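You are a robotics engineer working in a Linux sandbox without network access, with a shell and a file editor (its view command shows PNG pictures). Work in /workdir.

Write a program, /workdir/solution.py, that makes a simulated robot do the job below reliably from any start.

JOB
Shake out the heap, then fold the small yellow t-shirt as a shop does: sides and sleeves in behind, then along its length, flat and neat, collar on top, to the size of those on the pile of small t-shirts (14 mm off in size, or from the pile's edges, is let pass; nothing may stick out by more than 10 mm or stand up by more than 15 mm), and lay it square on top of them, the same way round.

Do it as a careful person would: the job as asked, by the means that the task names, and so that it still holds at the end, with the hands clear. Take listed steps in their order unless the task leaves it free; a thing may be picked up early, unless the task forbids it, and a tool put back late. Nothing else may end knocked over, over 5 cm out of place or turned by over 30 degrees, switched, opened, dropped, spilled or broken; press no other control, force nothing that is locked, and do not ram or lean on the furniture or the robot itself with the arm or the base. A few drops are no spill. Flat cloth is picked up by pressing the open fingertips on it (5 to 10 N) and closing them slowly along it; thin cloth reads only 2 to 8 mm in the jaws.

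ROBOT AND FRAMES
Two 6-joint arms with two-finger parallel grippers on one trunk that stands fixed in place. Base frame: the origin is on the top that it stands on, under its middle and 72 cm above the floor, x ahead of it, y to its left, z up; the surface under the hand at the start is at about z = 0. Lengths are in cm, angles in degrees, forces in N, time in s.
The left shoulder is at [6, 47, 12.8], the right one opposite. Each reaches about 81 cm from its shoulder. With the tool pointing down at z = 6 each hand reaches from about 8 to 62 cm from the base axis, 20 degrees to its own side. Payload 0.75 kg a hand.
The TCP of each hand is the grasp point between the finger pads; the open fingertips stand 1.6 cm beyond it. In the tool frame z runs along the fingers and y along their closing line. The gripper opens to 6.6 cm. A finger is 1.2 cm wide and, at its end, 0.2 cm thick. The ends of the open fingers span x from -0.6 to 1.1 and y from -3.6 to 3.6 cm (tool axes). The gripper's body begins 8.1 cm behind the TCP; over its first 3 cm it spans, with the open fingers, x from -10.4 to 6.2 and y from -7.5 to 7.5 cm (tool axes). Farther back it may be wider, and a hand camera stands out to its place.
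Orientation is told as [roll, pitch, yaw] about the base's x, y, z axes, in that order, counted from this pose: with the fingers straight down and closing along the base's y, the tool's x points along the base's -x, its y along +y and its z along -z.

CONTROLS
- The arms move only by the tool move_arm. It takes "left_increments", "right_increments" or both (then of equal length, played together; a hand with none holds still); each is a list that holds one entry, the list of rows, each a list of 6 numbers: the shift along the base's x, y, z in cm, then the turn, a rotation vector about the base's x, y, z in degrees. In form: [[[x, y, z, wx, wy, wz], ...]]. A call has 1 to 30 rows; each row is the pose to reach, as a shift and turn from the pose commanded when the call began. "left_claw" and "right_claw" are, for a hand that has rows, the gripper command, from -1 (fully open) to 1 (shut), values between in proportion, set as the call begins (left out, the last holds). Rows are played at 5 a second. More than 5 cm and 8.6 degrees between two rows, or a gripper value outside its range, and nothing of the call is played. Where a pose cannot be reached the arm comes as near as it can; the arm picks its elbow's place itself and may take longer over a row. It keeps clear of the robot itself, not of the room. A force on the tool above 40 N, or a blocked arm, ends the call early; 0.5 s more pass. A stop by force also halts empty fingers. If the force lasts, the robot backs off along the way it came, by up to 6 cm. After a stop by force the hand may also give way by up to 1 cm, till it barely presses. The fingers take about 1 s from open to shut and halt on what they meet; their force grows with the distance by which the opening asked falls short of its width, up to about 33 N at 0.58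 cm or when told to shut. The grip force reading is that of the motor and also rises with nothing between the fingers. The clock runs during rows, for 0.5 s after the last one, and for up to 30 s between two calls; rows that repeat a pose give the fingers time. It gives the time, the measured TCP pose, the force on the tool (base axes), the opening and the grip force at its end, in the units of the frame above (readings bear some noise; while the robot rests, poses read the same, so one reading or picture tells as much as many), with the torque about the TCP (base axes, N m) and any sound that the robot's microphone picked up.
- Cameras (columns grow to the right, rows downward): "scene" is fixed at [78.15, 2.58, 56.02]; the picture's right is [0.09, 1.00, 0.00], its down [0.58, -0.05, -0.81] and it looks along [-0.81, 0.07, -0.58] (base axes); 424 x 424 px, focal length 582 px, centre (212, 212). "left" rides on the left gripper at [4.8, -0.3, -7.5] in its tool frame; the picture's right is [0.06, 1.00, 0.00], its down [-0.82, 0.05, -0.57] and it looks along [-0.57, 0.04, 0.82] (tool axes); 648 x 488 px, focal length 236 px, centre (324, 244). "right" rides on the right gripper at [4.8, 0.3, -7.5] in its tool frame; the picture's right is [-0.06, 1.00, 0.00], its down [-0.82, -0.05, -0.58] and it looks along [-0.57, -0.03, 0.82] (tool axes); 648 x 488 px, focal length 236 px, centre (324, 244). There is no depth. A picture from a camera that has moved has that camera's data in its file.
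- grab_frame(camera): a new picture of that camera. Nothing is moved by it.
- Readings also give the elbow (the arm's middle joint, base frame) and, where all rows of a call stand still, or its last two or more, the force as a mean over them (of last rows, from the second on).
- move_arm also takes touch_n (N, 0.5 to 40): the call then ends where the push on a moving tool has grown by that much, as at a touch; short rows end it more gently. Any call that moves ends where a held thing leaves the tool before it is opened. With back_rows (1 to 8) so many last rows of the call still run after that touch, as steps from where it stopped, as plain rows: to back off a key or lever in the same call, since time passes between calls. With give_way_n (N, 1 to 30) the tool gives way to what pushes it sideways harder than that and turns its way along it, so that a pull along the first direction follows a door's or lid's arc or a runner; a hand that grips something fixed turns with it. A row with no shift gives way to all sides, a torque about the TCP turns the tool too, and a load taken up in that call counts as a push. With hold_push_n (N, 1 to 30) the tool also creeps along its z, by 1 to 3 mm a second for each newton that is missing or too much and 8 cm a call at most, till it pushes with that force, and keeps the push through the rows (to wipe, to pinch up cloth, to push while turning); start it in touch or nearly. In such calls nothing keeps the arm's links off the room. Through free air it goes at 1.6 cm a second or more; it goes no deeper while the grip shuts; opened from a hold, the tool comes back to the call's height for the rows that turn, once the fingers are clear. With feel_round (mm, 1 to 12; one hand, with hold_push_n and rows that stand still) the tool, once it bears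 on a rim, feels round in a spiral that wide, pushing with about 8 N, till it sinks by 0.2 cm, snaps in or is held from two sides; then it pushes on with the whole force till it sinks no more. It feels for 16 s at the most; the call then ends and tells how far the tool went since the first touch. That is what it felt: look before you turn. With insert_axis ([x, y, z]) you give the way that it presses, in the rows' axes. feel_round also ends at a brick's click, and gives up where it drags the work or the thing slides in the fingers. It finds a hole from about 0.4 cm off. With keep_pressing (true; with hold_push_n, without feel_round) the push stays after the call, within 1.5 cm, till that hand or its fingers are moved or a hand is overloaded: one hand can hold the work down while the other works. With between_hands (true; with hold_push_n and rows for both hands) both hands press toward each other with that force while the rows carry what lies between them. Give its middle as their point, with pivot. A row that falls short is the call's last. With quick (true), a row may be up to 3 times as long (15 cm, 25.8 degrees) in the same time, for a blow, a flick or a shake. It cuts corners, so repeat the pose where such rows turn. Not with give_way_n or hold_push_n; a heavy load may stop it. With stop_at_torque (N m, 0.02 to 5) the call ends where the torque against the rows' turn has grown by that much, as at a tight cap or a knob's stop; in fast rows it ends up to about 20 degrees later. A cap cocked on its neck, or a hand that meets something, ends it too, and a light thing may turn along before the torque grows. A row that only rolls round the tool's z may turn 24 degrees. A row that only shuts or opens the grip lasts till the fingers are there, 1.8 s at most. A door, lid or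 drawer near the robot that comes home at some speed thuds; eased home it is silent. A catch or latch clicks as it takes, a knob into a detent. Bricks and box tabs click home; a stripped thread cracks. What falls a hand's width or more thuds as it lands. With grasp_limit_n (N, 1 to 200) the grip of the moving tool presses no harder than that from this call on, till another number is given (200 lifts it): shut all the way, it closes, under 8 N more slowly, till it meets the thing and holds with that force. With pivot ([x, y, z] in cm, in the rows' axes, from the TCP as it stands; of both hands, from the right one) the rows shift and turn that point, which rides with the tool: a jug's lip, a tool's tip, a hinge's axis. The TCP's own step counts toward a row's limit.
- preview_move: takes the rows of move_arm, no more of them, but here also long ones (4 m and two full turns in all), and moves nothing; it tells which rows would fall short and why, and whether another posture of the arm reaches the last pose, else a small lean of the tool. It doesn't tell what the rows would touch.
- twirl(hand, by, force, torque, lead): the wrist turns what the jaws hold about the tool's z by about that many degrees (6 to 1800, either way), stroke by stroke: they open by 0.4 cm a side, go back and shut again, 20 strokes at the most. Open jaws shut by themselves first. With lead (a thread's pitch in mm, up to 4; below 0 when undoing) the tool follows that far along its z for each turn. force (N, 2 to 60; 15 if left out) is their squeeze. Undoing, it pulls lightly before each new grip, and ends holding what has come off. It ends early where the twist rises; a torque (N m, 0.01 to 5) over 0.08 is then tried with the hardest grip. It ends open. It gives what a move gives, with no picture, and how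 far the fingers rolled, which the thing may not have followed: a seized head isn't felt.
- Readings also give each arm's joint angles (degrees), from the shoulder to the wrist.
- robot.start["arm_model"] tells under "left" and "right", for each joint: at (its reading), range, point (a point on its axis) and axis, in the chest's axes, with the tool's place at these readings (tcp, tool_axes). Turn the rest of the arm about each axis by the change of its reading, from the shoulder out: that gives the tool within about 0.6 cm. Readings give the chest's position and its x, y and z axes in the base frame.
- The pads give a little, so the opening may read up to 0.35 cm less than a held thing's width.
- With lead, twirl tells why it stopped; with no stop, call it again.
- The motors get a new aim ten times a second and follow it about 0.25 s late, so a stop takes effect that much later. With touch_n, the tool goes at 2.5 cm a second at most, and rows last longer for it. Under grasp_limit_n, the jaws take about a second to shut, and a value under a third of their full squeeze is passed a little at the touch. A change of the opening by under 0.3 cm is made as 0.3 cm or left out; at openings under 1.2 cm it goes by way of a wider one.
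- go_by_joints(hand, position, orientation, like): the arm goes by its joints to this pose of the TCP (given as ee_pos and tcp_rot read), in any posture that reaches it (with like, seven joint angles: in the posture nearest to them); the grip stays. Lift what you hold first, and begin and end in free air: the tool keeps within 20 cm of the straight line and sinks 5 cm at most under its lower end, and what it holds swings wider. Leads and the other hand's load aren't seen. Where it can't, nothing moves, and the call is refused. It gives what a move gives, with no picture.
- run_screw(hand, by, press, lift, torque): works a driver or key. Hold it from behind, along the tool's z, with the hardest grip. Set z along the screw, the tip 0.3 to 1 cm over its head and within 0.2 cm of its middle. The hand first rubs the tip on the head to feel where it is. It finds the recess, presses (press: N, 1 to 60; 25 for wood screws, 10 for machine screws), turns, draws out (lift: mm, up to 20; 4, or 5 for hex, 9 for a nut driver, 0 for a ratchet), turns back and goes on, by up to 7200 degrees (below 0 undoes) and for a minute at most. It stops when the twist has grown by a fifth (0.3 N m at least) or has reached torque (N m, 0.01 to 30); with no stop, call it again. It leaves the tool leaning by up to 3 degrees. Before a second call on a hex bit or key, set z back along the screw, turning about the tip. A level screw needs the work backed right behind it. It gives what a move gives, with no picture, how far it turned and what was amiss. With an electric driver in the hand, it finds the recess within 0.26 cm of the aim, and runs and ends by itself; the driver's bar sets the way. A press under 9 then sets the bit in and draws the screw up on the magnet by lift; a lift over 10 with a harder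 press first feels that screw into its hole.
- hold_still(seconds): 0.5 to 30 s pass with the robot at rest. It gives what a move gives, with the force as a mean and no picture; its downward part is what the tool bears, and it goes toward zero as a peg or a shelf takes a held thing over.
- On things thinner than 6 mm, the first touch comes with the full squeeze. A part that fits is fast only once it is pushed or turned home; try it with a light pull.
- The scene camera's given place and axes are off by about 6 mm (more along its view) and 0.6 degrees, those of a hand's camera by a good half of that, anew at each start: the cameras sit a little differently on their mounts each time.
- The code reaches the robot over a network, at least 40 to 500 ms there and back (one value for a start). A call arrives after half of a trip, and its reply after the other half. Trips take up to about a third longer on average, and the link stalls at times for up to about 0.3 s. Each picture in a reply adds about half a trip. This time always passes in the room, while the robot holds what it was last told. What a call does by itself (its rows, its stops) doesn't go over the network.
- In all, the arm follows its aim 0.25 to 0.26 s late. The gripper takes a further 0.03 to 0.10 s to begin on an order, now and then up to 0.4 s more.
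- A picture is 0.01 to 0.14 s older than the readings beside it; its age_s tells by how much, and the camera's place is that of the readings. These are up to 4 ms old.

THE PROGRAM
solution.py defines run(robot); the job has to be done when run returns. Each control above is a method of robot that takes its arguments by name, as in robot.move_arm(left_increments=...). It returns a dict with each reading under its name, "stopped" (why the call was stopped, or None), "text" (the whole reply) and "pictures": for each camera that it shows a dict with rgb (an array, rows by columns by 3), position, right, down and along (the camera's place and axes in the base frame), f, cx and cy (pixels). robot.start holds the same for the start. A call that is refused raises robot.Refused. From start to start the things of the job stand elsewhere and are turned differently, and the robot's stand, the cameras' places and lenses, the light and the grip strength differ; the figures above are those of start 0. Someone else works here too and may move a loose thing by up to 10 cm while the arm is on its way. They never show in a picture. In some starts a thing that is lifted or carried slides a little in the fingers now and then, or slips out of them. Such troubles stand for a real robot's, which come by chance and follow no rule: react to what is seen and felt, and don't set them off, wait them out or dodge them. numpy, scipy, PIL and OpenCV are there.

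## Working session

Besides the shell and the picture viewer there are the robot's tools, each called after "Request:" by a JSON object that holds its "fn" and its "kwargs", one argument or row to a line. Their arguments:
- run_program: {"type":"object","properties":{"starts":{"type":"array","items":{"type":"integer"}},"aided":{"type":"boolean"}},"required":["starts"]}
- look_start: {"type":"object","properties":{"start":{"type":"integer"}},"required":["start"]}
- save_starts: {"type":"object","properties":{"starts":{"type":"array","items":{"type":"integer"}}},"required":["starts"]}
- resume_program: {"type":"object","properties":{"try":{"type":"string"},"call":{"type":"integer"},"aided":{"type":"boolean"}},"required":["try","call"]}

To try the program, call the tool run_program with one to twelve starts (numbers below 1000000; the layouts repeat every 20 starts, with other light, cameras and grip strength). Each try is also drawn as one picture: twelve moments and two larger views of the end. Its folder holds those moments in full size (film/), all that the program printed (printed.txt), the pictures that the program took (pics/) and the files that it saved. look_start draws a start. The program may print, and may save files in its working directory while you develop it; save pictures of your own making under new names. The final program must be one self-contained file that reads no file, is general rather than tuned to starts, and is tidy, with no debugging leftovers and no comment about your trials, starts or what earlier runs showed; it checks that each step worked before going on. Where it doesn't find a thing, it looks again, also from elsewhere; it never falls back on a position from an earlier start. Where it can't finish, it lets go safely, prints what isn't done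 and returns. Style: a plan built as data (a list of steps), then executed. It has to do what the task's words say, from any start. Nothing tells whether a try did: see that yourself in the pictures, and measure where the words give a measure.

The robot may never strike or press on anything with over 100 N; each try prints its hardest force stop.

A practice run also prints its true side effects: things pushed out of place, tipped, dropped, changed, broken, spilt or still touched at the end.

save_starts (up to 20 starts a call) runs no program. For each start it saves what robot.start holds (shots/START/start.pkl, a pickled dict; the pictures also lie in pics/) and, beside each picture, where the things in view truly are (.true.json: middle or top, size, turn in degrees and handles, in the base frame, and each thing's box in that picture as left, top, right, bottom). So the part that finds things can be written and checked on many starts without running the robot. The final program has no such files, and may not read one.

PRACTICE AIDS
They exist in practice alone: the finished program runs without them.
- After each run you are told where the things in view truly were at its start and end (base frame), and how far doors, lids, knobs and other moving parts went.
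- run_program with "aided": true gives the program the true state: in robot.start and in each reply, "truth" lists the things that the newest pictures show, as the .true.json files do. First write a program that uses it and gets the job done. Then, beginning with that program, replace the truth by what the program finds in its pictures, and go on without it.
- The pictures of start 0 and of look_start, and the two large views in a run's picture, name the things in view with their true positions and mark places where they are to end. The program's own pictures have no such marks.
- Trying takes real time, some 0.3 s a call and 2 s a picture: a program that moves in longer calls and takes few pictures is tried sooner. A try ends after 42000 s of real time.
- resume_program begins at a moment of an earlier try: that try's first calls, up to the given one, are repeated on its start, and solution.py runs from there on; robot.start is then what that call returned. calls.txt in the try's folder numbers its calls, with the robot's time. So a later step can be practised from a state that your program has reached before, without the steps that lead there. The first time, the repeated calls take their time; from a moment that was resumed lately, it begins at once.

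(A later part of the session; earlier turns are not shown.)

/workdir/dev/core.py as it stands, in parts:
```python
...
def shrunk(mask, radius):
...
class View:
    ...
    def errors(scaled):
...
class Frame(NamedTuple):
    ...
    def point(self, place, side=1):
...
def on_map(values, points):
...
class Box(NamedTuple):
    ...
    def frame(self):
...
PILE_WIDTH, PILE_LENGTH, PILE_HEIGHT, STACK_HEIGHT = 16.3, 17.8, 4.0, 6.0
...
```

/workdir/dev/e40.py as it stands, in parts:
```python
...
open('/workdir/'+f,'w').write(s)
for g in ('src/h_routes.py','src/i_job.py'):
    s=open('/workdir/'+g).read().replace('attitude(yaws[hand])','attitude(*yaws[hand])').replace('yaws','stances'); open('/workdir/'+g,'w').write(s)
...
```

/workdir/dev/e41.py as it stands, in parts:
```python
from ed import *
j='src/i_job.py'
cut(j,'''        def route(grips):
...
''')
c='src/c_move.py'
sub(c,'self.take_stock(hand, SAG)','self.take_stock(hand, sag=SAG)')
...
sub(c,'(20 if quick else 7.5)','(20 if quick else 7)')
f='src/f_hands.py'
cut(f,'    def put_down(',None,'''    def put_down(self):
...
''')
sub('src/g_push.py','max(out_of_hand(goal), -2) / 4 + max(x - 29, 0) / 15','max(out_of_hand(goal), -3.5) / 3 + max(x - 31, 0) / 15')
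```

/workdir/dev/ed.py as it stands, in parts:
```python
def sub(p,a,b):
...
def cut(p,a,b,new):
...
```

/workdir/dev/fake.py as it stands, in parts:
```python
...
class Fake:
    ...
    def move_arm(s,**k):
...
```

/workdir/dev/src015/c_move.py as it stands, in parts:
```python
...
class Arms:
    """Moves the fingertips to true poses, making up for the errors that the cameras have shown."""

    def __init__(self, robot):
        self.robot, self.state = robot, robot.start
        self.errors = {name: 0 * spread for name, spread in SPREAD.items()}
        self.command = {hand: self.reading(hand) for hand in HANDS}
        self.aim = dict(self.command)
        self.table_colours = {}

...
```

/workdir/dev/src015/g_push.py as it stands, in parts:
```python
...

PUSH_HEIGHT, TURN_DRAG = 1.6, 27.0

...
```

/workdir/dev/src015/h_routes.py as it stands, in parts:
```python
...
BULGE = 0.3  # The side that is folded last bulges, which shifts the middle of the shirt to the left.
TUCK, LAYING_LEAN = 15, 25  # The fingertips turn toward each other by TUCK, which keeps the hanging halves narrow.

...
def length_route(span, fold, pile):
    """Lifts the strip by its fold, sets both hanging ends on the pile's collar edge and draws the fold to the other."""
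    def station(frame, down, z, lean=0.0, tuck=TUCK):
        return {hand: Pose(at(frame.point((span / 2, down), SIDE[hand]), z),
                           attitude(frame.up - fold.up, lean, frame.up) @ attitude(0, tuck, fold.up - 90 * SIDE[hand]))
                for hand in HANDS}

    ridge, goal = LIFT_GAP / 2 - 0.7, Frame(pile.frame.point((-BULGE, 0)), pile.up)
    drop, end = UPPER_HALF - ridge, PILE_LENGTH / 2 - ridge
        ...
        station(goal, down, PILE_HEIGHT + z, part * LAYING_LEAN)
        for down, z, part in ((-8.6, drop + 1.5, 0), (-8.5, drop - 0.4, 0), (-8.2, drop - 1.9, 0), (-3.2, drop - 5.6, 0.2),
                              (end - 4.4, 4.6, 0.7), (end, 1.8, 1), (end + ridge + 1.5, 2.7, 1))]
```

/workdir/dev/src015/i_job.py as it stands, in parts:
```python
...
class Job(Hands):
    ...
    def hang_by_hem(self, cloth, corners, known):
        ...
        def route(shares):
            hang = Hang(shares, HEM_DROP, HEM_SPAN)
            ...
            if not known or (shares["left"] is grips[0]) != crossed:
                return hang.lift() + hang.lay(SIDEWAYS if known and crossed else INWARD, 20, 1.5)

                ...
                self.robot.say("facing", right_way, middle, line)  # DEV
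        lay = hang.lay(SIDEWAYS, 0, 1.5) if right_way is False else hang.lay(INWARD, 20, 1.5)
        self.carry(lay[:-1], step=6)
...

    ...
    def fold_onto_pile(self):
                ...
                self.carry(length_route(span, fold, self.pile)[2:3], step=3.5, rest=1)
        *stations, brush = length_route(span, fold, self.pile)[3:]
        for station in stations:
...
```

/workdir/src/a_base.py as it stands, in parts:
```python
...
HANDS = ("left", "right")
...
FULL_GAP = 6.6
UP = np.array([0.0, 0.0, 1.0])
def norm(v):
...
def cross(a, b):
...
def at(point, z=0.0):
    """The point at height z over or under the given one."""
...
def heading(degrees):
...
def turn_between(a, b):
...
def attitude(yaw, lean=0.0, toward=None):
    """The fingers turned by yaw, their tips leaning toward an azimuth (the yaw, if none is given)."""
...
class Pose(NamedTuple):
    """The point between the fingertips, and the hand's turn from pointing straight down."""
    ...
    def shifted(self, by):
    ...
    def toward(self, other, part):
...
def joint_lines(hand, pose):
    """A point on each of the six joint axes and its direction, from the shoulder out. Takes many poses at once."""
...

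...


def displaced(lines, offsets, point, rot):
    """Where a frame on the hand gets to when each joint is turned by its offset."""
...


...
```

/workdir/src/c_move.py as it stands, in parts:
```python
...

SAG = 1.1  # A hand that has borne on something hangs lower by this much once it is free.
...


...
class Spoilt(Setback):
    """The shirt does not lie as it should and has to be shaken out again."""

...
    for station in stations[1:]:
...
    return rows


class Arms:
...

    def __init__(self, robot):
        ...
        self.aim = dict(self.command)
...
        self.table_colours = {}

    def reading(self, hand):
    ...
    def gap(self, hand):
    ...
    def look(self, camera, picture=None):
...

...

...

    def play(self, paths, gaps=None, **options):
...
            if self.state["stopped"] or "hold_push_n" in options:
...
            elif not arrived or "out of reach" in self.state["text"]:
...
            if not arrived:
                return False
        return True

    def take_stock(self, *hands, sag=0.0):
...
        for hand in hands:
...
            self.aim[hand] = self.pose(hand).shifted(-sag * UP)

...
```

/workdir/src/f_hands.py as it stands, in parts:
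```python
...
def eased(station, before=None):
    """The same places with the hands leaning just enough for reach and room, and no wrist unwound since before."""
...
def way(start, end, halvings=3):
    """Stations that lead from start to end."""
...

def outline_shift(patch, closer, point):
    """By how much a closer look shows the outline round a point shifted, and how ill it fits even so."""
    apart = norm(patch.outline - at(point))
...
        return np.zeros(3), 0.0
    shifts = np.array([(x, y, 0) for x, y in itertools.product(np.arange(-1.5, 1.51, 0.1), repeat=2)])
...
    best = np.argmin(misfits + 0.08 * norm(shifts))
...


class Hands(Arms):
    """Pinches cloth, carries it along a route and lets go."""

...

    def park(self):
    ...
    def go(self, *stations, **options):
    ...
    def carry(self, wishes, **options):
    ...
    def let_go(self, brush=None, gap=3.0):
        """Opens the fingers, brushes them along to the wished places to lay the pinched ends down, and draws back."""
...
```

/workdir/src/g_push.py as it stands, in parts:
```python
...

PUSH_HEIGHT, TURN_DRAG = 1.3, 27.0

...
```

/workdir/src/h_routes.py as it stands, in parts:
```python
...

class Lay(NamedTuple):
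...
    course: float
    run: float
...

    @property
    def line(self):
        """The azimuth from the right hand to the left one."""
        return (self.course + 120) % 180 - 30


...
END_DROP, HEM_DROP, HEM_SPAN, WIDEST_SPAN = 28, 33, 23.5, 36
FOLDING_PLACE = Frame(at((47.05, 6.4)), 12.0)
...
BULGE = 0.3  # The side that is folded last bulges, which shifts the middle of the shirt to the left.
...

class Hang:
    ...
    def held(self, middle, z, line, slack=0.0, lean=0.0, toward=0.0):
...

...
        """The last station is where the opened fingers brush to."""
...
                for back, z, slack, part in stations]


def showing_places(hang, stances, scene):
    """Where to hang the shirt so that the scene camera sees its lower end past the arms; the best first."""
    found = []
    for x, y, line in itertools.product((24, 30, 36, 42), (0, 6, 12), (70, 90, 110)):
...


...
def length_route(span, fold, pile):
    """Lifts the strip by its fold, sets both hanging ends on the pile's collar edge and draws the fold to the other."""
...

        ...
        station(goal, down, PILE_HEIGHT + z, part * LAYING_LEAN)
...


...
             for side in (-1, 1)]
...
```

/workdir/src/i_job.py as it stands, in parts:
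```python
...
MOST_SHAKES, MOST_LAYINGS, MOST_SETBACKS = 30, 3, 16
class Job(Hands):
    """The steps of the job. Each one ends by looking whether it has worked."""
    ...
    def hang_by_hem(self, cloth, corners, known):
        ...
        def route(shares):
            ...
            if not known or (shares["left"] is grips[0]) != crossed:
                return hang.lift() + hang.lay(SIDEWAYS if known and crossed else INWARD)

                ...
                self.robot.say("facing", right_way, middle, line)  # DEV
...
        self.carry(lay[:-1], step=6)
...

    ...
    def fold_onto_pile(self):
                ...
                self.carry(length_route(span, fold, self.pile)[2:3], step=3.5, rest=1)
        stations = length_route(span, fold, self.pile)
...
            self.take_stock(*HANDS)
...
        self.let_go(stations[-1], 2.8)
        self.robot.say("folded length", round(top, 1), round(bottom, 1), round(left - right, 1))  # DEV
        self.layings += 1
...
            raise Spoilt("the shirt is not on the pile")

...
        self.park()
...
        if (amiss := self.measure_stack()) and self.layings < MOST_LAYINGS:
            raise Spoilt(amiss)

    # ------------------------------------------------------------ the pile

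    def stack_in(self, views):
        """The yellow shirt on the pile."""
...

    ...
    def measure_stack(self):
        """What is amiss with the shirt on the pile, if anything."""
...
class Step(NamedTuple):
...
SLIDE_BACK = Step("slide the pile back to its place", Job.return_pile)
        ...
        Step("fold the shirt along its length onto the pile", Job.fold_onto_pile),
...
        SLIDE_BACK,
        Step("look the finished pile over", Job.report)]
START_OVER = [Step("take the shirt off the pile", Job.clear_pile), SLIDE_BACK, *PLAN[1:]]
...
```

View /workdir/view/a.jpg

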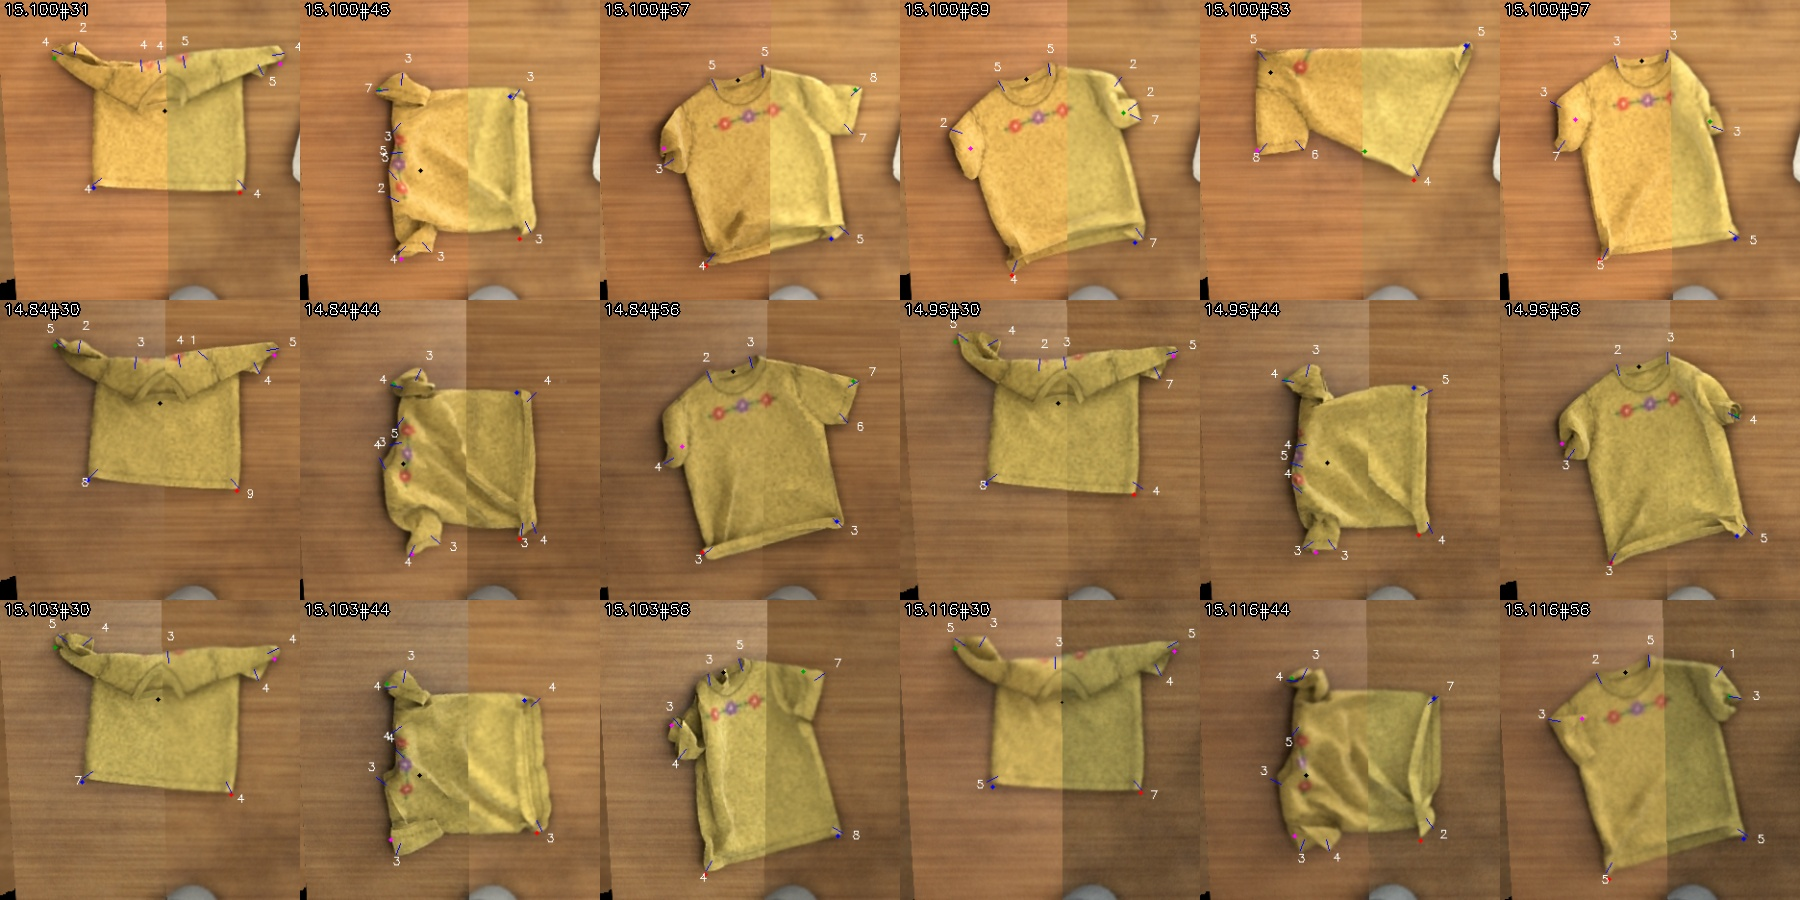

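```bash
cd /workdir/dev; export OMP_NUM_THREADS=1; cat > e1.py <<'E'
from ed import *
sub('src/a_base.py','''def displaced(lines''','''def bends(hand, pose):
    """The angles of the shoulder's lifting joint and of the elbow."""
    _, (shoulder, across), (elbow, _), (_, forearm) = joint_lines(hand, pose)[:4]
    pitches = [np.degrees(np.arctan2(cross(UP, link) @ across, link[2])) for link in (elbow - shoulder, forearm)]
    return np.diff(pitches, prepend=0)


def displaced(lines''')
sub('src/c_move.py','''once it is free.
''','''once it is free.
FRICTION = np.array([0.7, 0.4])  # Degrees by which the shoulder and the elbow stay behind their command.
''')
sub('src/c_move.py','''making up for the errors that the cameras have shown."""''','''making up for friction and for the errors that the cameras have shown."""''')
sub('src/c_move.py','''        self.table_colours = {}
''','''        self.leads = dict.fromkeys(HANDS, 0 * FRICTION)
        self.table_colours = {}
''')
cut('src/c_move.py','    def play(','    def move(','''    def led(self, hand, pose, offsets=0):
        return Pose(*displaced(joint_lines(hand, pose), np.r_[0, self.leads[hand], 0, 0, 0] - offsets, *pose))

    def steer(self, hand, pose):
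        """The command that brings the hand on from its last aim to this pose."""
        change = bends(hand, pose) - bends(hand, self.aim[hand])
        self.leads[hand] = np.clip(self.leads[hand] + 2.5 * change, -FRICTION, FRICTION)
        self.aim[hand], self.command[hand] = pose, self.led(hand, pose, self.errors[hand][:6])
        return self.command[hand]

    def play(self, paths, gaps=None, **options):
        """Plays one pose a row for each hand; gaps are the finger openings to set at the start."""
        rows = {hand: [self.command[hand]] + [self.steer(hand, pose) for pose in path] for hand, path in paths.items()}
        rows = within_limits([dict(zip(rows, row)) for row in zip(*rows.values())], 3 if options.get("quick") else 1)
        for first in range(0, len(rows) - 1, MOST_ROWS):
            start, *played = rows[first:first + MOST_ROWS + 1]
            call = {hand + "_claw": float(1 - 2 * gap / FULL_GAP) for hand, gap in (gaps or {}).items() if hand in paths}
            for hand, (tcp, rot) in ((hand, (pose.tcp, pose.rot)) for hand, pose in start.items()):
                call[hand + "_increments"] = [[np.r_[row[hand].tcp - tcp, turn_between(rot, row[hand].rot)].tolist()
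                                               for row in played]]
            self.state = self.robot.move_arm(**call, **options)
            arrived = not self.state["stopped"] and all(norm(self.reading(hand).tip - pose.tip) < 5
                                                        for hand, pose in played[-1].items())
            if self.state["stopped"] or "hold_push_n" in options:
                self.leads.update(dict.fromkeys(paths, 0 * FRICTION))
                self.take_stock(*paths, sag=SAG)
            elif not arrived or "out of reach" in self.state["text"]:
                self.take_stock(*paths)
            if not arrived:
                return False
        return True

    def take_stock(self, *hands, sag=0.0):
        """Counts the next move from where these hands have got to, which makes up for their trailing."""
        for hand in hands:
            self.command[hand] = self.led(hand, self.reading(hand)).shifted(-sag * UP)
            self.aim[hand] = self.pose(hand).shifted(-sag * UP)

''')
sub('src/c_move.py','''class Arms:''','''def spaced(stations, step, turn_step):
    """The stations ({hand: pose}) with as many put in between as it takes to keep to these steps."""
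    rows = stations[:1]
    for station in stations[1:]:
        legs = {hand: (pose, station.get(hand, pose)) for hand, pose in rows[-1].items()}
        count = max(max(norm(b.tcp - a.tcp) / step, norm(turn_between(a.rot, b.rot)) / turn_step) for a, b in legs.values())
        rows += [{hand: a.toward(b, part) for hand, (a, b) in legs.items()} for part in np.linspace(0, 1, int(count) + 2)[1:]]
    return rows


class Arms:''')
sub('src/c_move.py','''        rows = within_limits([dict(zip(rows, row)) for row in zip(*rows.values())], 3 if options.get("quick") else 1)
''','''        rows = spaced([dict(zip(rows, row)) for row in zip(*rows.values())], *LONGEST_ROW * (3 if "quick" in options else 1))
''')
sub('src/c_move.py','''stay behind their command.
''','''stay behind their command.
MOST_ROWS, LONGEST_ROW = 30, np.array([4.95, 8.5])
''')
cut('src/c_move.py','    def move(',None,'''    def move(self, *stations, gaps=None, step=4.0, rest=0):
        """Goes through stations ({hand: pose}) on straight lines, by step cm a row at the most."""
        options = {"quick": True} if step > LONGEST_ROW[0] else {}
        start = {hand: self.aim[hand] for station in stations for hand in station}
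        rows = spaced([start, *stations], step, 20 if options else 7)
        return self.play({hand: [row[hand] for row in rows[1:] + rows[-1:] * rest] for hand in start}, gaps, **options)

''')
sub('src/c_move.py','''            for hand, (tcp, rot) in ((hand, (pose.tcp, pose.rot)) for hand, pose in start.items()):
                call[hand + "_increments"] = [[np.r_[row[hand].tcp - tcp, turn_between(rot, row[hand].rot)].tolist()
                                               for row in played]]
''','''            for hand, pose in start.items():
                call[hand + "_increments"] = [[np.r_[row[hand].tcp - pose.tcp, turn_between(pose.rot, row[hand].rot)].tolist()
                                               for row in played]]
''')
# outline shift
cut('src/f_hands.py','def outline_shift','class Hands','''def outline_shift(patch, closer, point):
    """By how much a closer look shows the outline round a point shifted, and how ill it fits even so."""
    apart = norm(patch.outline - at(point))
    near = (apart < apart.min() + 4) & (on_map(shrunk(closer.seen, 3), patch.outline) > 0.5)
    if near.sum() < 6:
        return np.zeros(3), 0.0
    shifts = np.array([(x, y, 0) for x, y in itertools.product(np.arange(-1.5, 1.51, 0.1), repeat=2)])
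    misfits = np.minimum(abs(on_map(closer.depth, patch.outline[near] + shifts[:, None])), 1.5).mean(1)
    best = np.argmin(misfits + 0.08 * norm(shifts))
    # A straight piece of outline tells nothing about a shift along it.
    telling, axes = np.linalg.eigh(patch.normals[near].T @ patch.normals[near] / near.sum())
    return axes @ ((telling > 0.12) * (shifts[best] @ axes)), misfits[best]


''')
# lays
cut('src/h_routes.py','class Lay','END_DROP','''class Lay(NamedTuple):
    """How a hanging shirt is drawn out on the table."""
    end: np.ndarray  # Where the hands let go.
    course: float
    run: float
    lean: float = 0.0
    brush: tuple = (0.0, 1.4)  # How much farther the opened fingers go, and at which height.

    @property
    def line(self):
        """The azimuth from the right hand to the left one."""
        return (self.course + 120) % 180 - 30


AWAY = Lay(at((46.5, 4.5), 1.3), 0, 30)
SIDEWAYS = Lay(at((27, -5.5), 1.0), -90, 21.5, 20, (4.5, 0.4))
INWARD = Lay(at((14, 3), 1.2), 192, 35, 20, (1.5, 1.3))
''')
cut('src/h_routes.py','    def lay(self','\n\ndef showing','''    def lay(self, lay):
        """The last station is where the opened fingers brush to."""
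        stations = ((lay.run, self.drop + 2.5, 0, 0), (lay.run - 0.5, min(self.drop, lay.run), 0, 0),
                    (6, lay.end[2] + 2.7, 0.5, 0.7), (0, lay.end[2], 1, 1), (-lay.brush[0], lay.brush[1], 1, 1))
        return [self.held(lay.end - back * heading(lay.course), z, lay.line, slack, part * lay.lean, lay.course + 180)
                for back, z, slack, part in stations]
''')
sub('src/i_job.py','else INWARD, 20, 1.5)','else INWARD)')
sub('src/i_job.py','lay = hang.lay(SIDEWAYS, 0, 1.5) if right_way is False else hang.lay(INWARD, 20, 1.5)','lay = hang.lay(SIDEWAYS if right_way is False else INWARD)')
# length route
sub('src/h_routes.py','''((-8.6, drop + 1.5, 0), (-8.5, drop - 0.4, 0), (-8.2, drop - 1.9, 0), (-3.2, drop - 5.6, 0.2),
                              (end - 4.4, 4.6, 0.7), (end, 1.8, 1), (end + ridge + 1.5, 2.7, 1))]''','''((-8.6, drop + 1.5, 0), (-8.2, drop - 1.9, 0), (-3.2, drop - 5.6, 0.2), (end - 4.4, 4.6, 0.7),
                              (end, 2.0, 1), (end + ridge + 1.5, 3.0, 1))]''')
sub('src/h_routes.py','TUCK, LAYING_LEAN = 15, 25','TUCK, LAYING_LEAN = 17, 25')
open('/workdir/src/h_routes.py','a').write('''

def pat_route(pile):
    """Presses lightly on the folded shirt, spot by spot, from the sleeves down to the fold."""
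    spots = [pile.frame.point((3.0, down), side * (-1) ** row) for row, down in enumerate((-3, -0.5, 2.5, 5.5))
             for side in (-1, 1)]
    tips = [at(spot, PILE_HEIGHT + z) for spot in spots for z in (5, 1.0, 5)]
    return [eased({"right": Pose(tip, attitude(pile.up))}) for tip in [tips[0] + 5 * UP, *tips, tips[-1] + 8 * UP]]
''')
cut('src/i_job.py','        *stations, brush = length_route','    # ------------------------------------------------------------ the pile','''        stations = length_route(span, fold, self.pile)
        for leg in stations[3:4], stations[4:-2], stations[-2:-1]:
            self.take_stock(*HANDS)
            self.carry(leg, step=3.3)
            self.robot.say("laid", [(np.round(self.pose(h).tip - self.aim[h].tip, 1).tolist(), self.gap(h)) for h in HANDS])  # DEV
        self.let_go(stations[-1], 2.8)
        self.robot.say("folded length", round(top, 1), round(bottom, 1), round(left - right, 1))  # DEV
        self.layings += 1
        if not self.stack_in([self.look(hand) for hand in HANDS]):
            raise Spoilt("the shirt is not on the pile")

    def pat_flat(self):
        self.park()
        first, *stations = pat_route(self.pile)
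        self.go(*way(self.aim, first), step=10, rest=1, gaps={"right": 3.0})
        self.take_stock("right")
        self.go(*stations, step=3.1)
        if (amiss := self.measure_stack()) and self.layings < MOST_LAYINGS:
            raise Spoilt(amiss)

''')
sub('src/i_job.py','''        SLIDE_BACK,
        Step("look''','''        Step("pat the shirt flat and neat", Job.pat_flat),
        SLIDE_BACK,
        Step("look''')
sub('src/g_push.py','PUSH_HEIGHT, TURN_DRAG = 1.6','PUSH_HEIGHT, TURN_DRAG = 1.3')
E
python3 e1.py; ../build.sh; grep -h -B4 -A1 'out of reach' ../runs/01[345]*/trace.txt | grep '!!\|^#' | cut -c1-250 | head; grep -h '      \(left\|right\) [0-9]* ' ../runs/015*/trace.txt | awk '{print $2}' | sort -n | uniq -c | tail -8; python3 t30.py 015 | head -8 | cut -c1-200
```

```text
    173 9
     30 10
     45 11
     37 12
     59 14
     22 15
      2 16
      8 21
015_start103 push right [ 30. -17.] 17 risk 0.47      hover [ 26.  -43.    4.5] end [ 31.5 -26.1   1.4] rollz 0.0 F [-7.8, -3.8, 0.4] 
015_start103 push right [ 28.4 -32. ] -8 risk 0.55    hover [25.8 -7.4  4.2] end [ 31.3 -23.7   0.9] rollz 0.1 F [8.0, 9.1, -3.3] 
015_start104 push right [ 30. -17.] 17 risk 0.68      hover [ 27.2 -59.1   4.7] end [ 30.2 -26.2   1.3] rollz 0.0 F [-6.7, -3.8, 1.4] 
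015_start104 push right [ 30. -17.] 20 risk 0.15      hover [ 14.4 -23.4   3.9] end [ 21.2 -21.    1.5] rollz 0.0 F [-4.0, -6.5, 3.0] 
015_start104 push right [ 28.  -47.4] 7 risk 0.66     hover [28.3 -6.3  4.3] end [ 29.3 -38.2   1.3] rollz 0.0 F [6.0, 6.0, -2.6] 
015_start105 push right [ 29. -17.] 23 risk 1.19      hover [ 32.  -40.7   4.8] end [ 28.1 -26.7   1. ] rollz 0.0 F [-6.0, -4.0, 2.2] 
015_start105 push right [ 30. -17.] 22 risk 0.21      hover [ 13.3 -23.5   3.9] end [ 20.7 -20.2   1.2] rollz 0.1 F [-4.1, -6.4, 2.3] 
015_start105 push right [ 29.1 -28.8] 33 risk 1.24    hover [28.  -5.6  4.1] end [ 27.5 -19.1   1. ] rollz 0.0 F [3.7, 10.5, -3.1] Traceback (most recent call last):
  File "/workdir/dev/t30.py", line 6, in <module>
    h=e['text'].split()[1]; a,b=log[i+1],log[i+2]
                                         ~~~^^^^^
IndexError: list index out of range
```

```bash
cd /workdir; cat build.sh; cat solution.py; wc -l src/*.py; cat dev/dry.sh; cat dev/ed.py
```

```text
#!/bin/sh
cd /workdir; cat src/[a-z]_*.py > dev/core.py
import sys; sys.path.insert(0,'/workdir/dev')
import core, time, traceback, itertools
from core import *
from rec import Rec, start_number
STARTS=[100,103,104,105,109,111,112,113,114,115,116,119]
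D={-1:(6.9,6.2),1:(7.1,5.9)}; G={-1:(6.7,6.2),1:(6.7,5.9)}
V=list(itertools.product((12,17,22),(0.4,1.4),(D,G)))
report=Job.report
def pat(job):
    report(job); P=job.pile; R=job.robot
    def pose(a,d,z): return {'right':Pose(at(P.frame.point((a,d)),z),attitude(P.up,0))}
    job.go(*way(job.aim,eased(pose(-2,-2,13))),step=10,gaps={'right':3.5}); job.take_stock('right')
    for a,d in ((-2,-3),(-2,-1),(-2,1)):
        job.go(eased(pose(a,d,9)),eased(pose(a,d,4.6)),eased(pose(a,d,10)),step=2.5); job.look('right'); R.say('pat',R.shirt['top_z'],R.shirt['centre'])
    job.go(eased(pose(a,d,16))); report(job)
def run(robot):
    R=Rec(robot,limit=75); n=start_number(); k=STARTS.index(n) if n in STARTS else n%12
    core.TUCK,core.LIFT_STRETCH,core.CREASES=V[k]; R.say('variant',V[k]); core.MOST_LAYINGS=1
    core.PLAN[-1]=Step('pat',pat)
    try: core.run(R)
    except TimeoutError: R.say('timeout')
    except Exception: R.say('crash',traceback.format_exc())
  157 src/a_base.py
  198 src/b_see.py
  100 src/c_move.py
  201 src/d_cloth.py
   97 src/e_find.py
  251 src/f_hands.py
   76 src/g_push.py
  136 src/h_routes.py
  389 src/i_job.py
 1605 total
#!/bin/bash
cd /workdir && ./build.sh; cd dev; L=("$@"); h=$(( (${#L[@]}+1)/2 ))
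OMP_NUM_THREADS=1 python3 fake.py ${L[@]:0:$h} > /tmp/a.txt 2>&1 &
OMP_NUM_THREADS=1 python3 fake.py ${L[@]:$h} > /tmp/b.txt 2>&1; wait
for n in $@; do echo -n "== $n "; grep '>>' /tmp/f_start$n/trace.txt | grep 'variant\|did\|setback\|folded\|push \|facing\|crash\|pinched' | cut -c6-70 | tr '\n' ';'; echo; done; grep -hv '>>' /tmp/a.txt /tmp/b.txt; for n in $@; do grep -A30 '>> crash' /tmp/f_start$n/trace.txt | tail -7; done
def sub(p,a,b):
    p='/workdir/'+p; s=open(p).read(); assert s.count(a)==1,(p,s.count(a),a); open(p,'w').write(s.replace(a,b))
def cut(p,a,b,new):
    p='/workdir/'+p; s=open(p).read(); i=s.index(a); j=s.index(b,i) if b else len(s); open(p,'w').write(s[:i]+new+s[j:])
```

```bash
cd /workdir; cat src/a_base.py src/c_move.py
```

```text
import contextlib
import itertools
from typing import NamedTuple

import cv2
import numpy as np
from scipy.ndimage import (binary_fill_holes, distance_transform_edt, gaussian_filter1d, map_coordinates,
                           maximum_filter1d, minimum_filter1d)
from scipy.optimize import least_squares
from scipy.spatial import cKDTree
from scipy.spatial.transform import Rotation

# ---------------------------------------------------------------- geometry

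HANDS = ("left", "right")
SIDE = {"left": 1, "right": -1}
OTHER = {"left": "right", "right": "left"}
SHOULDER = {hand: np.array([6.0, 47.0 * SIDE[hand], 12.8]) for hand in HANDS}
UPPER_ARM, FOREARM, WRIST_TO_TIP, TCP_TO_TIP = 30.6, 30.0, 21.6, 1.6
FULL_GAP = 6.6
UP = np.array([0.0, 0.0, 1.0])


def norm(v):
    return np.sqrt(np.square(v).sum(-1))


def unit(v):
    return np.asarray(v, float) / np.maximum(norm(v), 1e-9)[..., None]


def dot(a, b):
    return (a * b).sum(-1)


def cross(a, b):
    return a[..., [1, 2, 0]] * b[..., [2, 0, 1]] - a[..., [2, 0, 1]] * b[..., [1, 2, 0]]


def at(point, z=0.0):
    """The point at height z over or under the given one."""
    return np.array([point[0], point[1], z], float)


def heading(degrees):
    return np.array([np.cos(np.radians(degrees)), np.sin(np.radians(degrees)), 0.0])


def azimuth(v):
    return np.degrees(np.arctan2(v[1], v[0]))


def wrap(degrees):
    return (degrees + 180) % 360 - 180


def turn(vector):
    """Rotation matrix of a rotation vector in degrees."""
    return cv2.Rodrigues(np.radians(np.asarray(vector, float)))[0]


def turn_between(a, b):
    return Rotation.from_matrix(b @ a.T).as_rotvec(degrees=True)


def attitude(yaw, lean=0.0, toward=None):
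    """The fingers turned by yaw, their tips leaning toward an azimuth (the yaw, if none is given)."""
    return turn(lean * heading((yaw if toward is None else toward) - 90)) @ turn(yaw * UP)


class Pose(NamedTuple):
    """The point between the fingertips, and the hand's turn from pointing straight down."""
    tip: np.ndarray
    rot: np.ndarray

    @property
    def tcp(self):
        return self.tip + TCP_TO_TIP * self.rot[:, 2]

    def shifted(self, by):
        return Pose(self.tip + by, self.rot)

    def toward(self, other, part):
        return Pose(self.tip + part * (other.tip - self.tip),
                    turn(part * turn_between(self.rot, other.rot)) @ self.rot)


def outward(hand, point):
    """Azimuth of a point as seen from the hand's shoulder."""
    return azimuth(at(point) - SHOULDER[hand])


def joint_lines(hand, pose):
    """A point on each of the six joint axes and its direction, from the shoulder out. Takes many poses at once."""
    shoulder, along = SHOULDER[hand], -pose.rot[..., 2]
    wrist = pose.tip - WRIST_TO_TIP * along
    reach, span = unit(wrist - shoulder), np.clip(norm(wrist - shoulder), 5, UPPER_ARM + FOREARM - 0.01)[..., None]
    across = unit(cross(UP, reach))
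    ahead = (UPPER_ARM ** 2 + span ** 2 - FOREARM ** 2) / (2 * span)
    elbow = shoulder + ahead * reach + np.sqrt(UPPER_ARM ** 2 - ahead ** 2) * cross(reach, across)
    forearm = unit(wrist - elbow)
    hinge = unit(cross(forearm, along))
    return [(shoulder, UP), (shoulder, across), (elbow, across), (wrist, forearm), (wrist, hinge), (wrist, along)]


def bends(hand, pose):
    """The angles of the shoulder's lifting joint and of the elbow."""
    _, (shoulder, across), (elbow, _), (_, forearm) = joint_lines(hand, pose)[:4]
    pitches = [np.degrees(np.arctan2(cross(UP, link) @ across, link[2])) for link in (elbow - shoulder, forearm)]
    return np.diff(pitches, prepend=0)


def displaced(lines, offsets, point, rot):
    """Where a frame on the hand gets to when each joint is turned by its offset."""
    for (origin, axis), offset in zip(lines[::-1], offsets[::-1]):
        step = turn(axis * offset)
        point, rot = origin + step @ (point - origin), step @ rot
    return point, rot


# Balls (x, y, z, radius) round the fingers, their rail, the camera, the motor and the wrist, from the fingertips.
HAND_BALLS = np.array([[0, 0, 1.5, 1.5], [0, -2, 6.5, 2.6], [0, 2, 6.5, 2.6], [0, -5, 11.2, 3.4], [0, 5, 11.2, 3.4],
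                       [-3, 0, 12, 4], [7, 0, 13, 4.6], [0, 0, 17, 4], [0, 0, 21.6, 4.5]])
FOREARM_BALLS = np.linspace(0.2, 1, 5)[:, None]
RADII = np.r_[HAND_BALLS[:, 3], np.full(len(FOREARM_BALLS), 4.0)]


def arm_balls(hand, pose):
    """The middles of balls that cover the hand and the forearm."""
    (elbow, _), (wrist, _) = joint_lines(hand, pose)[2:4]
    return np.concatenate([pose.tip + HAND_BALLS[:, :3] @ pose.rot.swapaxes(-1, -2),
                           wrist[..., None, :] + FOREARM_BALLS * (elbow - wrist)[..., None, :]], -2)


def room_between(poses):
    a, b = (arm_balls(hand, poses[hand]) for hand in HANDS)
    return (norm(a[..., None, :] - b[..., None, :, :]) - RADII[:, None] - RADII).min((-1, -2))


def wrist_roll(hand, pose):
    hinge = joint_lines(hand, pose)[4][1]
    return np.degrees(np.arctan2(dot(hinge, pose.rot[..., 0]), dot(hinge, pose.rot[..., 1])))


def in_reach(hand, pose, spare=1.0):
    """Whether the arm gets there with its wrist bent and clear of the table, the post, the wall and itself."""
    _, (shoulder, across), (elbow, _), (wrist, forearm), (_, hinge), (_, along) = joint_lines(hand, pose)
    bend = np.degrees(np.arccos(np.clip(dot(forearm, along), -1, 1)))
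    balls, body = arm_balls(hand, pose), slice(3, len(HAND_BALLS))
    own_arm = [at(shoulder, 4)] + [shoulder + part * (elbow - shoulder)[..., None, :] for part in np.arange(0, 1, 0.2)]
    margins = [norm(wrist - shoulder) - 14, 59.8 - norm(wrist - shoulder), (elbow[..., 2] - 24) / 1.5,
               (bend - 12) / 6, (121 - bend) / 4, (dot(hinge, across) + 0.5) / 0.3,
               (dot(hinge, pose.rot[..., 1]) + 0.98) / 0.05, SHOULDER["left"][1] + 2.5 - elbow[..., 1],
               (balls[..., body, 2] - RADII[body]).min(-1),
               (norm(balls[..., :2]) - RADII - np.where(balls[..., 2] < 10, 4.0, 2.5)).min(-1),
               *((norm(balls[..., body, :] - spot) - RADII[body]).min(-1) - 5 for spot in own_arm)]
    return np.min(margins, 0) > spare
# ---------------------------------------------------------------- arms

SAG = 1.1  # A hand that has borne on something hangs lower by this much once it is free.
FRICTION = np.array([0.7, 0.4])  # Degrees by which the shoulder and the elbow stay behind their command.
MOST_ROWS, LONGEST_ROW = 30, np.array([4.95, 8.5])


class Setback(Exception):
    """A step did not work out."""


class Spoilt(Setback):
    """The shirt does not lie as it should and has to be shaken out again."""


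def spaced(stations, step, turn_step):
    """The stations ({hand: pose}) with as many put in between as it takes to keep to these steps."""
    rows = stations[:1]
    for station in stations[1:]:
        legs = {hand: (pose, station.get(hand, pose)) for hand, pose in rows[-1].items()}
        count = max(max(norm(b.tcp - a.tcp) / step, norm(turn_between(a.rot, b.rot)) / turn_step) for a, b in legs.values())
        rows += [{hand: a.toward(b, part) for hand, (a, b) in legs.items()} for part in np.linspace(0, 1, int(count) + 2)[1:]]
    return rows


class Arms:
    """Moves the fingertips to true poses, making up for friction and for the errors that the cameras have shown."""

    def __init__(self, robot):
        self.robot, self.state = robot, robot.start
        self.errors = {name: 0 * spread for name, spread in SPREAD.items()}
        self.command = {hand: self.reading(hand) for hand in HANDS}
        self.aim = dict(self.command)
        self.leads = dict.fromkeys(HANDS, 0 * FRICTION)
        self.table_colours = {}

    def reading(self, hand):
        rot = Rotation.from_euler("xyz", self.state[hand + "_tcp_rot"], degrees=True).as_matrix()
        return Pose(np.array(self.state[hand + "_ee_pos"]) - TCP_TO_TIP * rot[:, 2], rot)

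    def pose(self, hand):
        reading = self.reading(hand)
        return Pose(*displaced(joint_lines(hand, reading), self.errors[hand][:6], *reading))

    def gap(self, hand):
        return self.state[hand + "_finger_gap"]

    def look(self, camera, picture=None):
        picture = picture or self.robot.grab_frame(camera=camera)["pictures"][camera]
        hand = (self.reading(camera), self.gap(camera)) if camera in HANDS else ()
        view = View(camera, picture, *hand, table_colour=self.table_colours.get(camera))
        self.table_colours.setdefault(camera, view.table_colour)
        view.correct(self.errors[camera])
        return view

    def led(self, hand, pose, offsets=0):
        return Pose(*displaced(joint_lines(hand, pose), np.r_[0, self.leads[hand], 0, 0, 0] - offsets, *pose))

    def steer(self, hand, pose):
        """The command that brings the hand on from its last aim to this pose."""
        change = bends(hand, pose) - bends(hand, self.aim[hand])
        self.leads[hand] = np.clip(self.leads[hand] + 2.5 * change, -FRICTION, FRICTION)
        self.aim[hand], self.command[hand] = pose, self.led(hand, pose, self.errors[hand][:6])
        return self.command[hand]

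    def play(self, paths, gaps=None, **options):
        """Plays one pose a row for each hand; gaps are the finger openings to set at the start."""
        rows = {hand: [self.command[hand]] + [self.steer(hand, pose) for pose in path] for hand, path in paths.items()}
        rows = spaced([dict(zip(rows, row)) for row in zip(*rows.values())], *LONGEST_ROW * (3 if "quick" in options else 1))
        for first in range(0, len(rows) - 1, MOST_ROWS):
            start, *played = rows[first:first + MOST_ROWS + 1]
            call = {hand + "_claw": float(1 - 2 * gap / FULL_GAP) for hand, gap in (gaps or {}).items() if hand in paths}
            for hand, pose in start.items():
                call[hand + "_increments"] = [[np.r_[row[hand].tcp - pose.tcp, turn_between(pose.rot, row[hand].rot)].tolist()
                                               for row in played]]
            self.state = self.robot.move_arm(**call, **options)
            arrived = not self.state["stopped"] and all(norm(self.reading(hand).tip - pose.tip) < 5
                                                        for hand, pose in played[-1].items())
            if self.state["stopped"] or "hold_push_n" in options:
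                self.leads.update(dict.fromkeys(paths, 0 * FRICTION))
                self.take_stock(*paths, sag=SAG)
            elif not arrived or "out of reach" in self.state["text"]:
                self.take_stock(*paths)
            if not arrived:
                return False
        return True

    def take_stock(self, *hands, sag=0.0):
        """Counts the next move from where these hands have got to, which makes up for their trailing."""
        for hand in hands:
            self.command[hand] = self.led(hand, self.reading(hand)).shifted(-sag * UP)
            self.aim[hand] = self.pose(hand).shifted(-sag * UP)

    def move(self, *stations, gaps=None, step=4.0, rest=0):
        """Goes through stations ({hand: pose}) on straight lines, by step cm a row at the most."""
        options = {"quick": True} if step > LONGEST_ROW[0] else {}
        start = {hand: self.aim[hand] for station in stations for hand in station}
        rows = spaced([start, *stations], step, 20 if options else 7)
        return self.play({hand: [row[hand] for row in rows[1:] + rows[-1:] * rest] for hand in start}, gaps, **options)
```

```bash
cd /workdir; cat src/h_routes.py
```

```text
# ---------------------------------------------------------------- the routes of the hands

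class Lay(NamedTuple):
    """How a hanging shirt is drawn out on the table."""
    end: np.ndarray  # Where the hands let go.
    course: float
    run: float
    lean: float = 0.0
    brush: tuple = (0.0, 1.4)  # How much farther the opened fingers go, and at which height.

    @property
    def line(self):
        """The azimuth from the right hand to the left one."""
        return (self.course + 120) % 180 - 30


AWAY = Lay(at((46.5, 4.5), 1.3), 0, 30)
SIDEWAYS = Lay(at((27, -5.5), 1.0), -90, 21.5, 20, (4.5, 0.4))
INWARD = Lay(at((14, 3), 1.2), 192, 35, 20, (1.5, 1.3))
END_DROP, HEM_DROP, HEM_SPAN, WIDEST_SPAN = 28, 33, 23.5, 36
FOLDING_PLACE = Frame(at((47.05, 6.4)), 12.0)
# How far from the middle line the right (-1) and the left (1) side are creased, at the collar and at the hem.
# The creases run together, so that the lower half stays hidden behind the upper one.
CREASES = {-1: (6.9, 6.2), 1: (7.1, 5.9)}
SIDE_LIFTS = {-1: (13.3, 10.0), 1: (12.3, 9.0)}
LIFT_INSET, LIFT_GAP, LIFT_STRETCH, UPPER_HALF = 1.3, 6.5, 1.2, 18.5
BULGE = 0.3  # The side that is folded last bulges, which shifts the middle of the shirt to the left.
TUCK, LAYING_LEAN = 17, 25  # The fingertips turn toward each other by TUCK, which keeps the hanging halves narrow.


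class Hang:
    """A shirt that hangs from both hands by its drop."""

    def __init__(self, grips, drop, span=None):
        self.points, self.drop = {hand: grip.point for hand, grip in grips.items()}, drop
        apart = self.points["left"] - self.points["right"]
        self.line, self.span = 90 + wrap(azimuth(apart) - 90), span or min(norm(apart) - 2, WIDEST_SPAN)

    def held(self, middle, z, line, slack=0.0, lean=0.0, toward=0.0):
        return {hand: wish(at(middle + SIDE[hand] * (self.span - slack) / 2 * heading(line), z),
                           line - self.line, lean, toward) for hand in HANDS}

    def lift(self, middle=MIDDLE, line=90):
        start, spin = np.mean(list(self.points.values()), 0), line - self.line
        return [{hand: wish(at(point + 0.2 * (middle - start), 7)) for hand, point in self.points.items()},
                self.held((start + middle) / 2, self.drop / 2 + 7, self.line + 0.3 * spin, 1),
                self.held(middle, self.drop + 3, self.line + 0.7 * spin), self.held(middle, self.drop + 5, line)]

    def lay(self, lay):
        """The last station is where the opened fingers brush to."""
        stations = ((lay.run, self.drop + 2.5, 0, 0), (lay.run - 0.5, min(self.drop, lay.run), 0, 0),
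                    (6, lay.end[2] + 2.7, 0.5, 0.7), (0, lay.end[2], 1, 1), (-lay.brush[0], lay.brush[1], 1, 1))
        return [self.held(lay.end - back * heading(lay.course), z, lay.line, slack, part * lay.lean, lay.course + 180)
                for back, z, slack, part in stations]


def showing_places(hang, stances, scene):
    """Where to hang the shirt so that the scene camera sees its lower end past the arms; the best first."""
    found = []
    for x, y, line in itertools.product((24, 30, 36, 42), (0, 6, 12), (70, 90, 110)):
        with contextlib.suppress(Setback):
            poses = eased({hand: Pose(tip, rot @ attitude(*stances[hand]))
                           for hand, (tip, rot) in hang.held(at((x, y)), hang.drop + 5, line).items()})
            targets = np.array([(x, y, z) + side * heading(line) for z in (2, 22) for side in (-5, 5)])
            sight = np.linspace(targets, scene.place, 25).reshape(-1, 1, 3)
            clear = min((norm(sight - arm_balls(*item)) - RADII).min() for item in poses.items())
            inside = (scene.centre - abs(scene.pixels(targets) - scene.centre)).min()
            square = abs(unit(at(scene.place - (x, y, 0))) @ heading(line + 90))
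            detour = norm(at((x, y)) - MIDDLE) / 40 + abs(line - 90) / 150
            found.append((min(clear, 4) / 4 + min(inside, 20) / 30 + 2 * min(square, 0.8) - detour, at((x, y)), line))
    return [place[1:] for place in sorted(found, key=lambda place: -place[0])]


def extent(patch, frame, axis, where, band=1.0):
    """The outline's least and greatest place across (axis 0) or down (axis 1), within a band of the other axis."""
    places = frame.place(patch.outline)
    within = places[abs(places[:, 1 - axis] - where) < band, axis]
    if not len(within):
        raise Spoilt("the shirt is out of shape")
    return within.min(), within.max()


def hem_rolled(patch, frame):
    return np.mean([np.ptp(extent(patch, frame, 1, across, 0.6)) for across in (-6, 0, 6)]) < HEM_MIDDLE[1] - 2


def crease(side, down):
    return np.interp(down, [0, HEM_MIDDLE[1]], CREASES[side])


def side_grips(patch, frame, side):
    """At both ends of the crease: on the shoulder and on the hem."""
    shoulder, hem = CREASES[side]
    top, bottom = extent(patch, frame, 1, side * shoulder, 0.6)[0], extent(patch, frame, 1, side * hem, 0.6)[1]
    return [Grip(frame.point((shoulder, top + 2.6), side), frame.up + 90, 15, 3.0),
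            Grip(frame.point((hem, bottom - 1.0), side), frame.up + 45 * side, 15, 3.4)]


def side_route(grips, frame, goal, side):
    """Lifts the crease till side and sleeve hang from it, then carries it out over them to its place in the goal."""
    def wishes(grip):
        across, down = frame.place(grip.point)
        height = np.interp(down, [0, HEM_MIDDLE[1]], SIDE_LIFTS[side])
        for out, z, leaning, stretch, part in ((-2, 3, 0, 0.5, 0), *[(-height, height, 0.4, 0.9, 0)] * 2,
                                               (-6.8, 5.8, 0.8, 0.9, 0), (-4.5, 3.4, 1, 0.9, 0.15),
                                               (-1, 1.3, 1, 0.5, 1), (0, 1.9, 1, 0.5, 1)):
            place = across + side * out, down + stretch * np.sign(down - HEM_MIDDLE[1] / 2)
            yield wish(at((1 - part) * frame.point(place) + part * goal.point(place), z),
                       part * wrap(goal.up - frame.up), 30 * leaning, frame.up - 90 * side)

    return [dict(zip(grips, station)) for station in zip(*map(wishes, grips.values()))]


def length_route(span, fold, pile):
    """Lifts the strip by its fold, sets both hanging ends on the pile's collar edge and draws the fold to the other."""
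    def station(frame, down, z, lean=0.0, tuck=TUCK):
        return {hand: Pose(at(frame.point((span / 2, down), SIDE[hand]), z),
                           attitude(frame.up - fold.up, lean, frame.up) @ attitude(0, tuck, fold.up - 90 * SIDE[hand]))
                for hand in HANDS}

    ridge, goal = LIFT_GAP / 2 - 0.7, Frame(pile.frame.point((-BULGE, 0)), pile.up)
    drop, end = UPPER_HALF - ridge, PILE_LENGTH / 2 - ridge
    return [station(fold, 0, 6, tuck=0), station(fold, 0, PILE_HEIGHT + drop + 1.5)] + [
        station(goal, down, PILE_HEIGHT + z, part * LAYING_LEAN)
        for down, z, part in ((-8.6, drop + 1.5, 0), (-8.2, drop - 1.9, 0), (-3.2, drop - 5.6, 0.2), (end - 4.4, 4.6, 0.7),
                              (end, 2.0, 1), (end + ridge + 1.5, 3.0, 1))]


def pat_route(pile):
    """Presses lightly on the folded shirt, spot by spot, from the sleeves down to the fold."""
    spots = [pile.frame.point((3.0, down), side * (-1) ** row) for row, down in enumerate((-3, -0.5, 2.5, 5.5))
             for side in (-1, 1)]
    tips = [at(spot, PILE_HEIGHT + z) for spot in spots for z in (5, 1.0, 5)]
    return [eased({"right": Pose(tip, attitude(pile.up))}) for tip in [tips[0] + 5 * UP, *tips, tips[-1] + 8 * UP]]
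```

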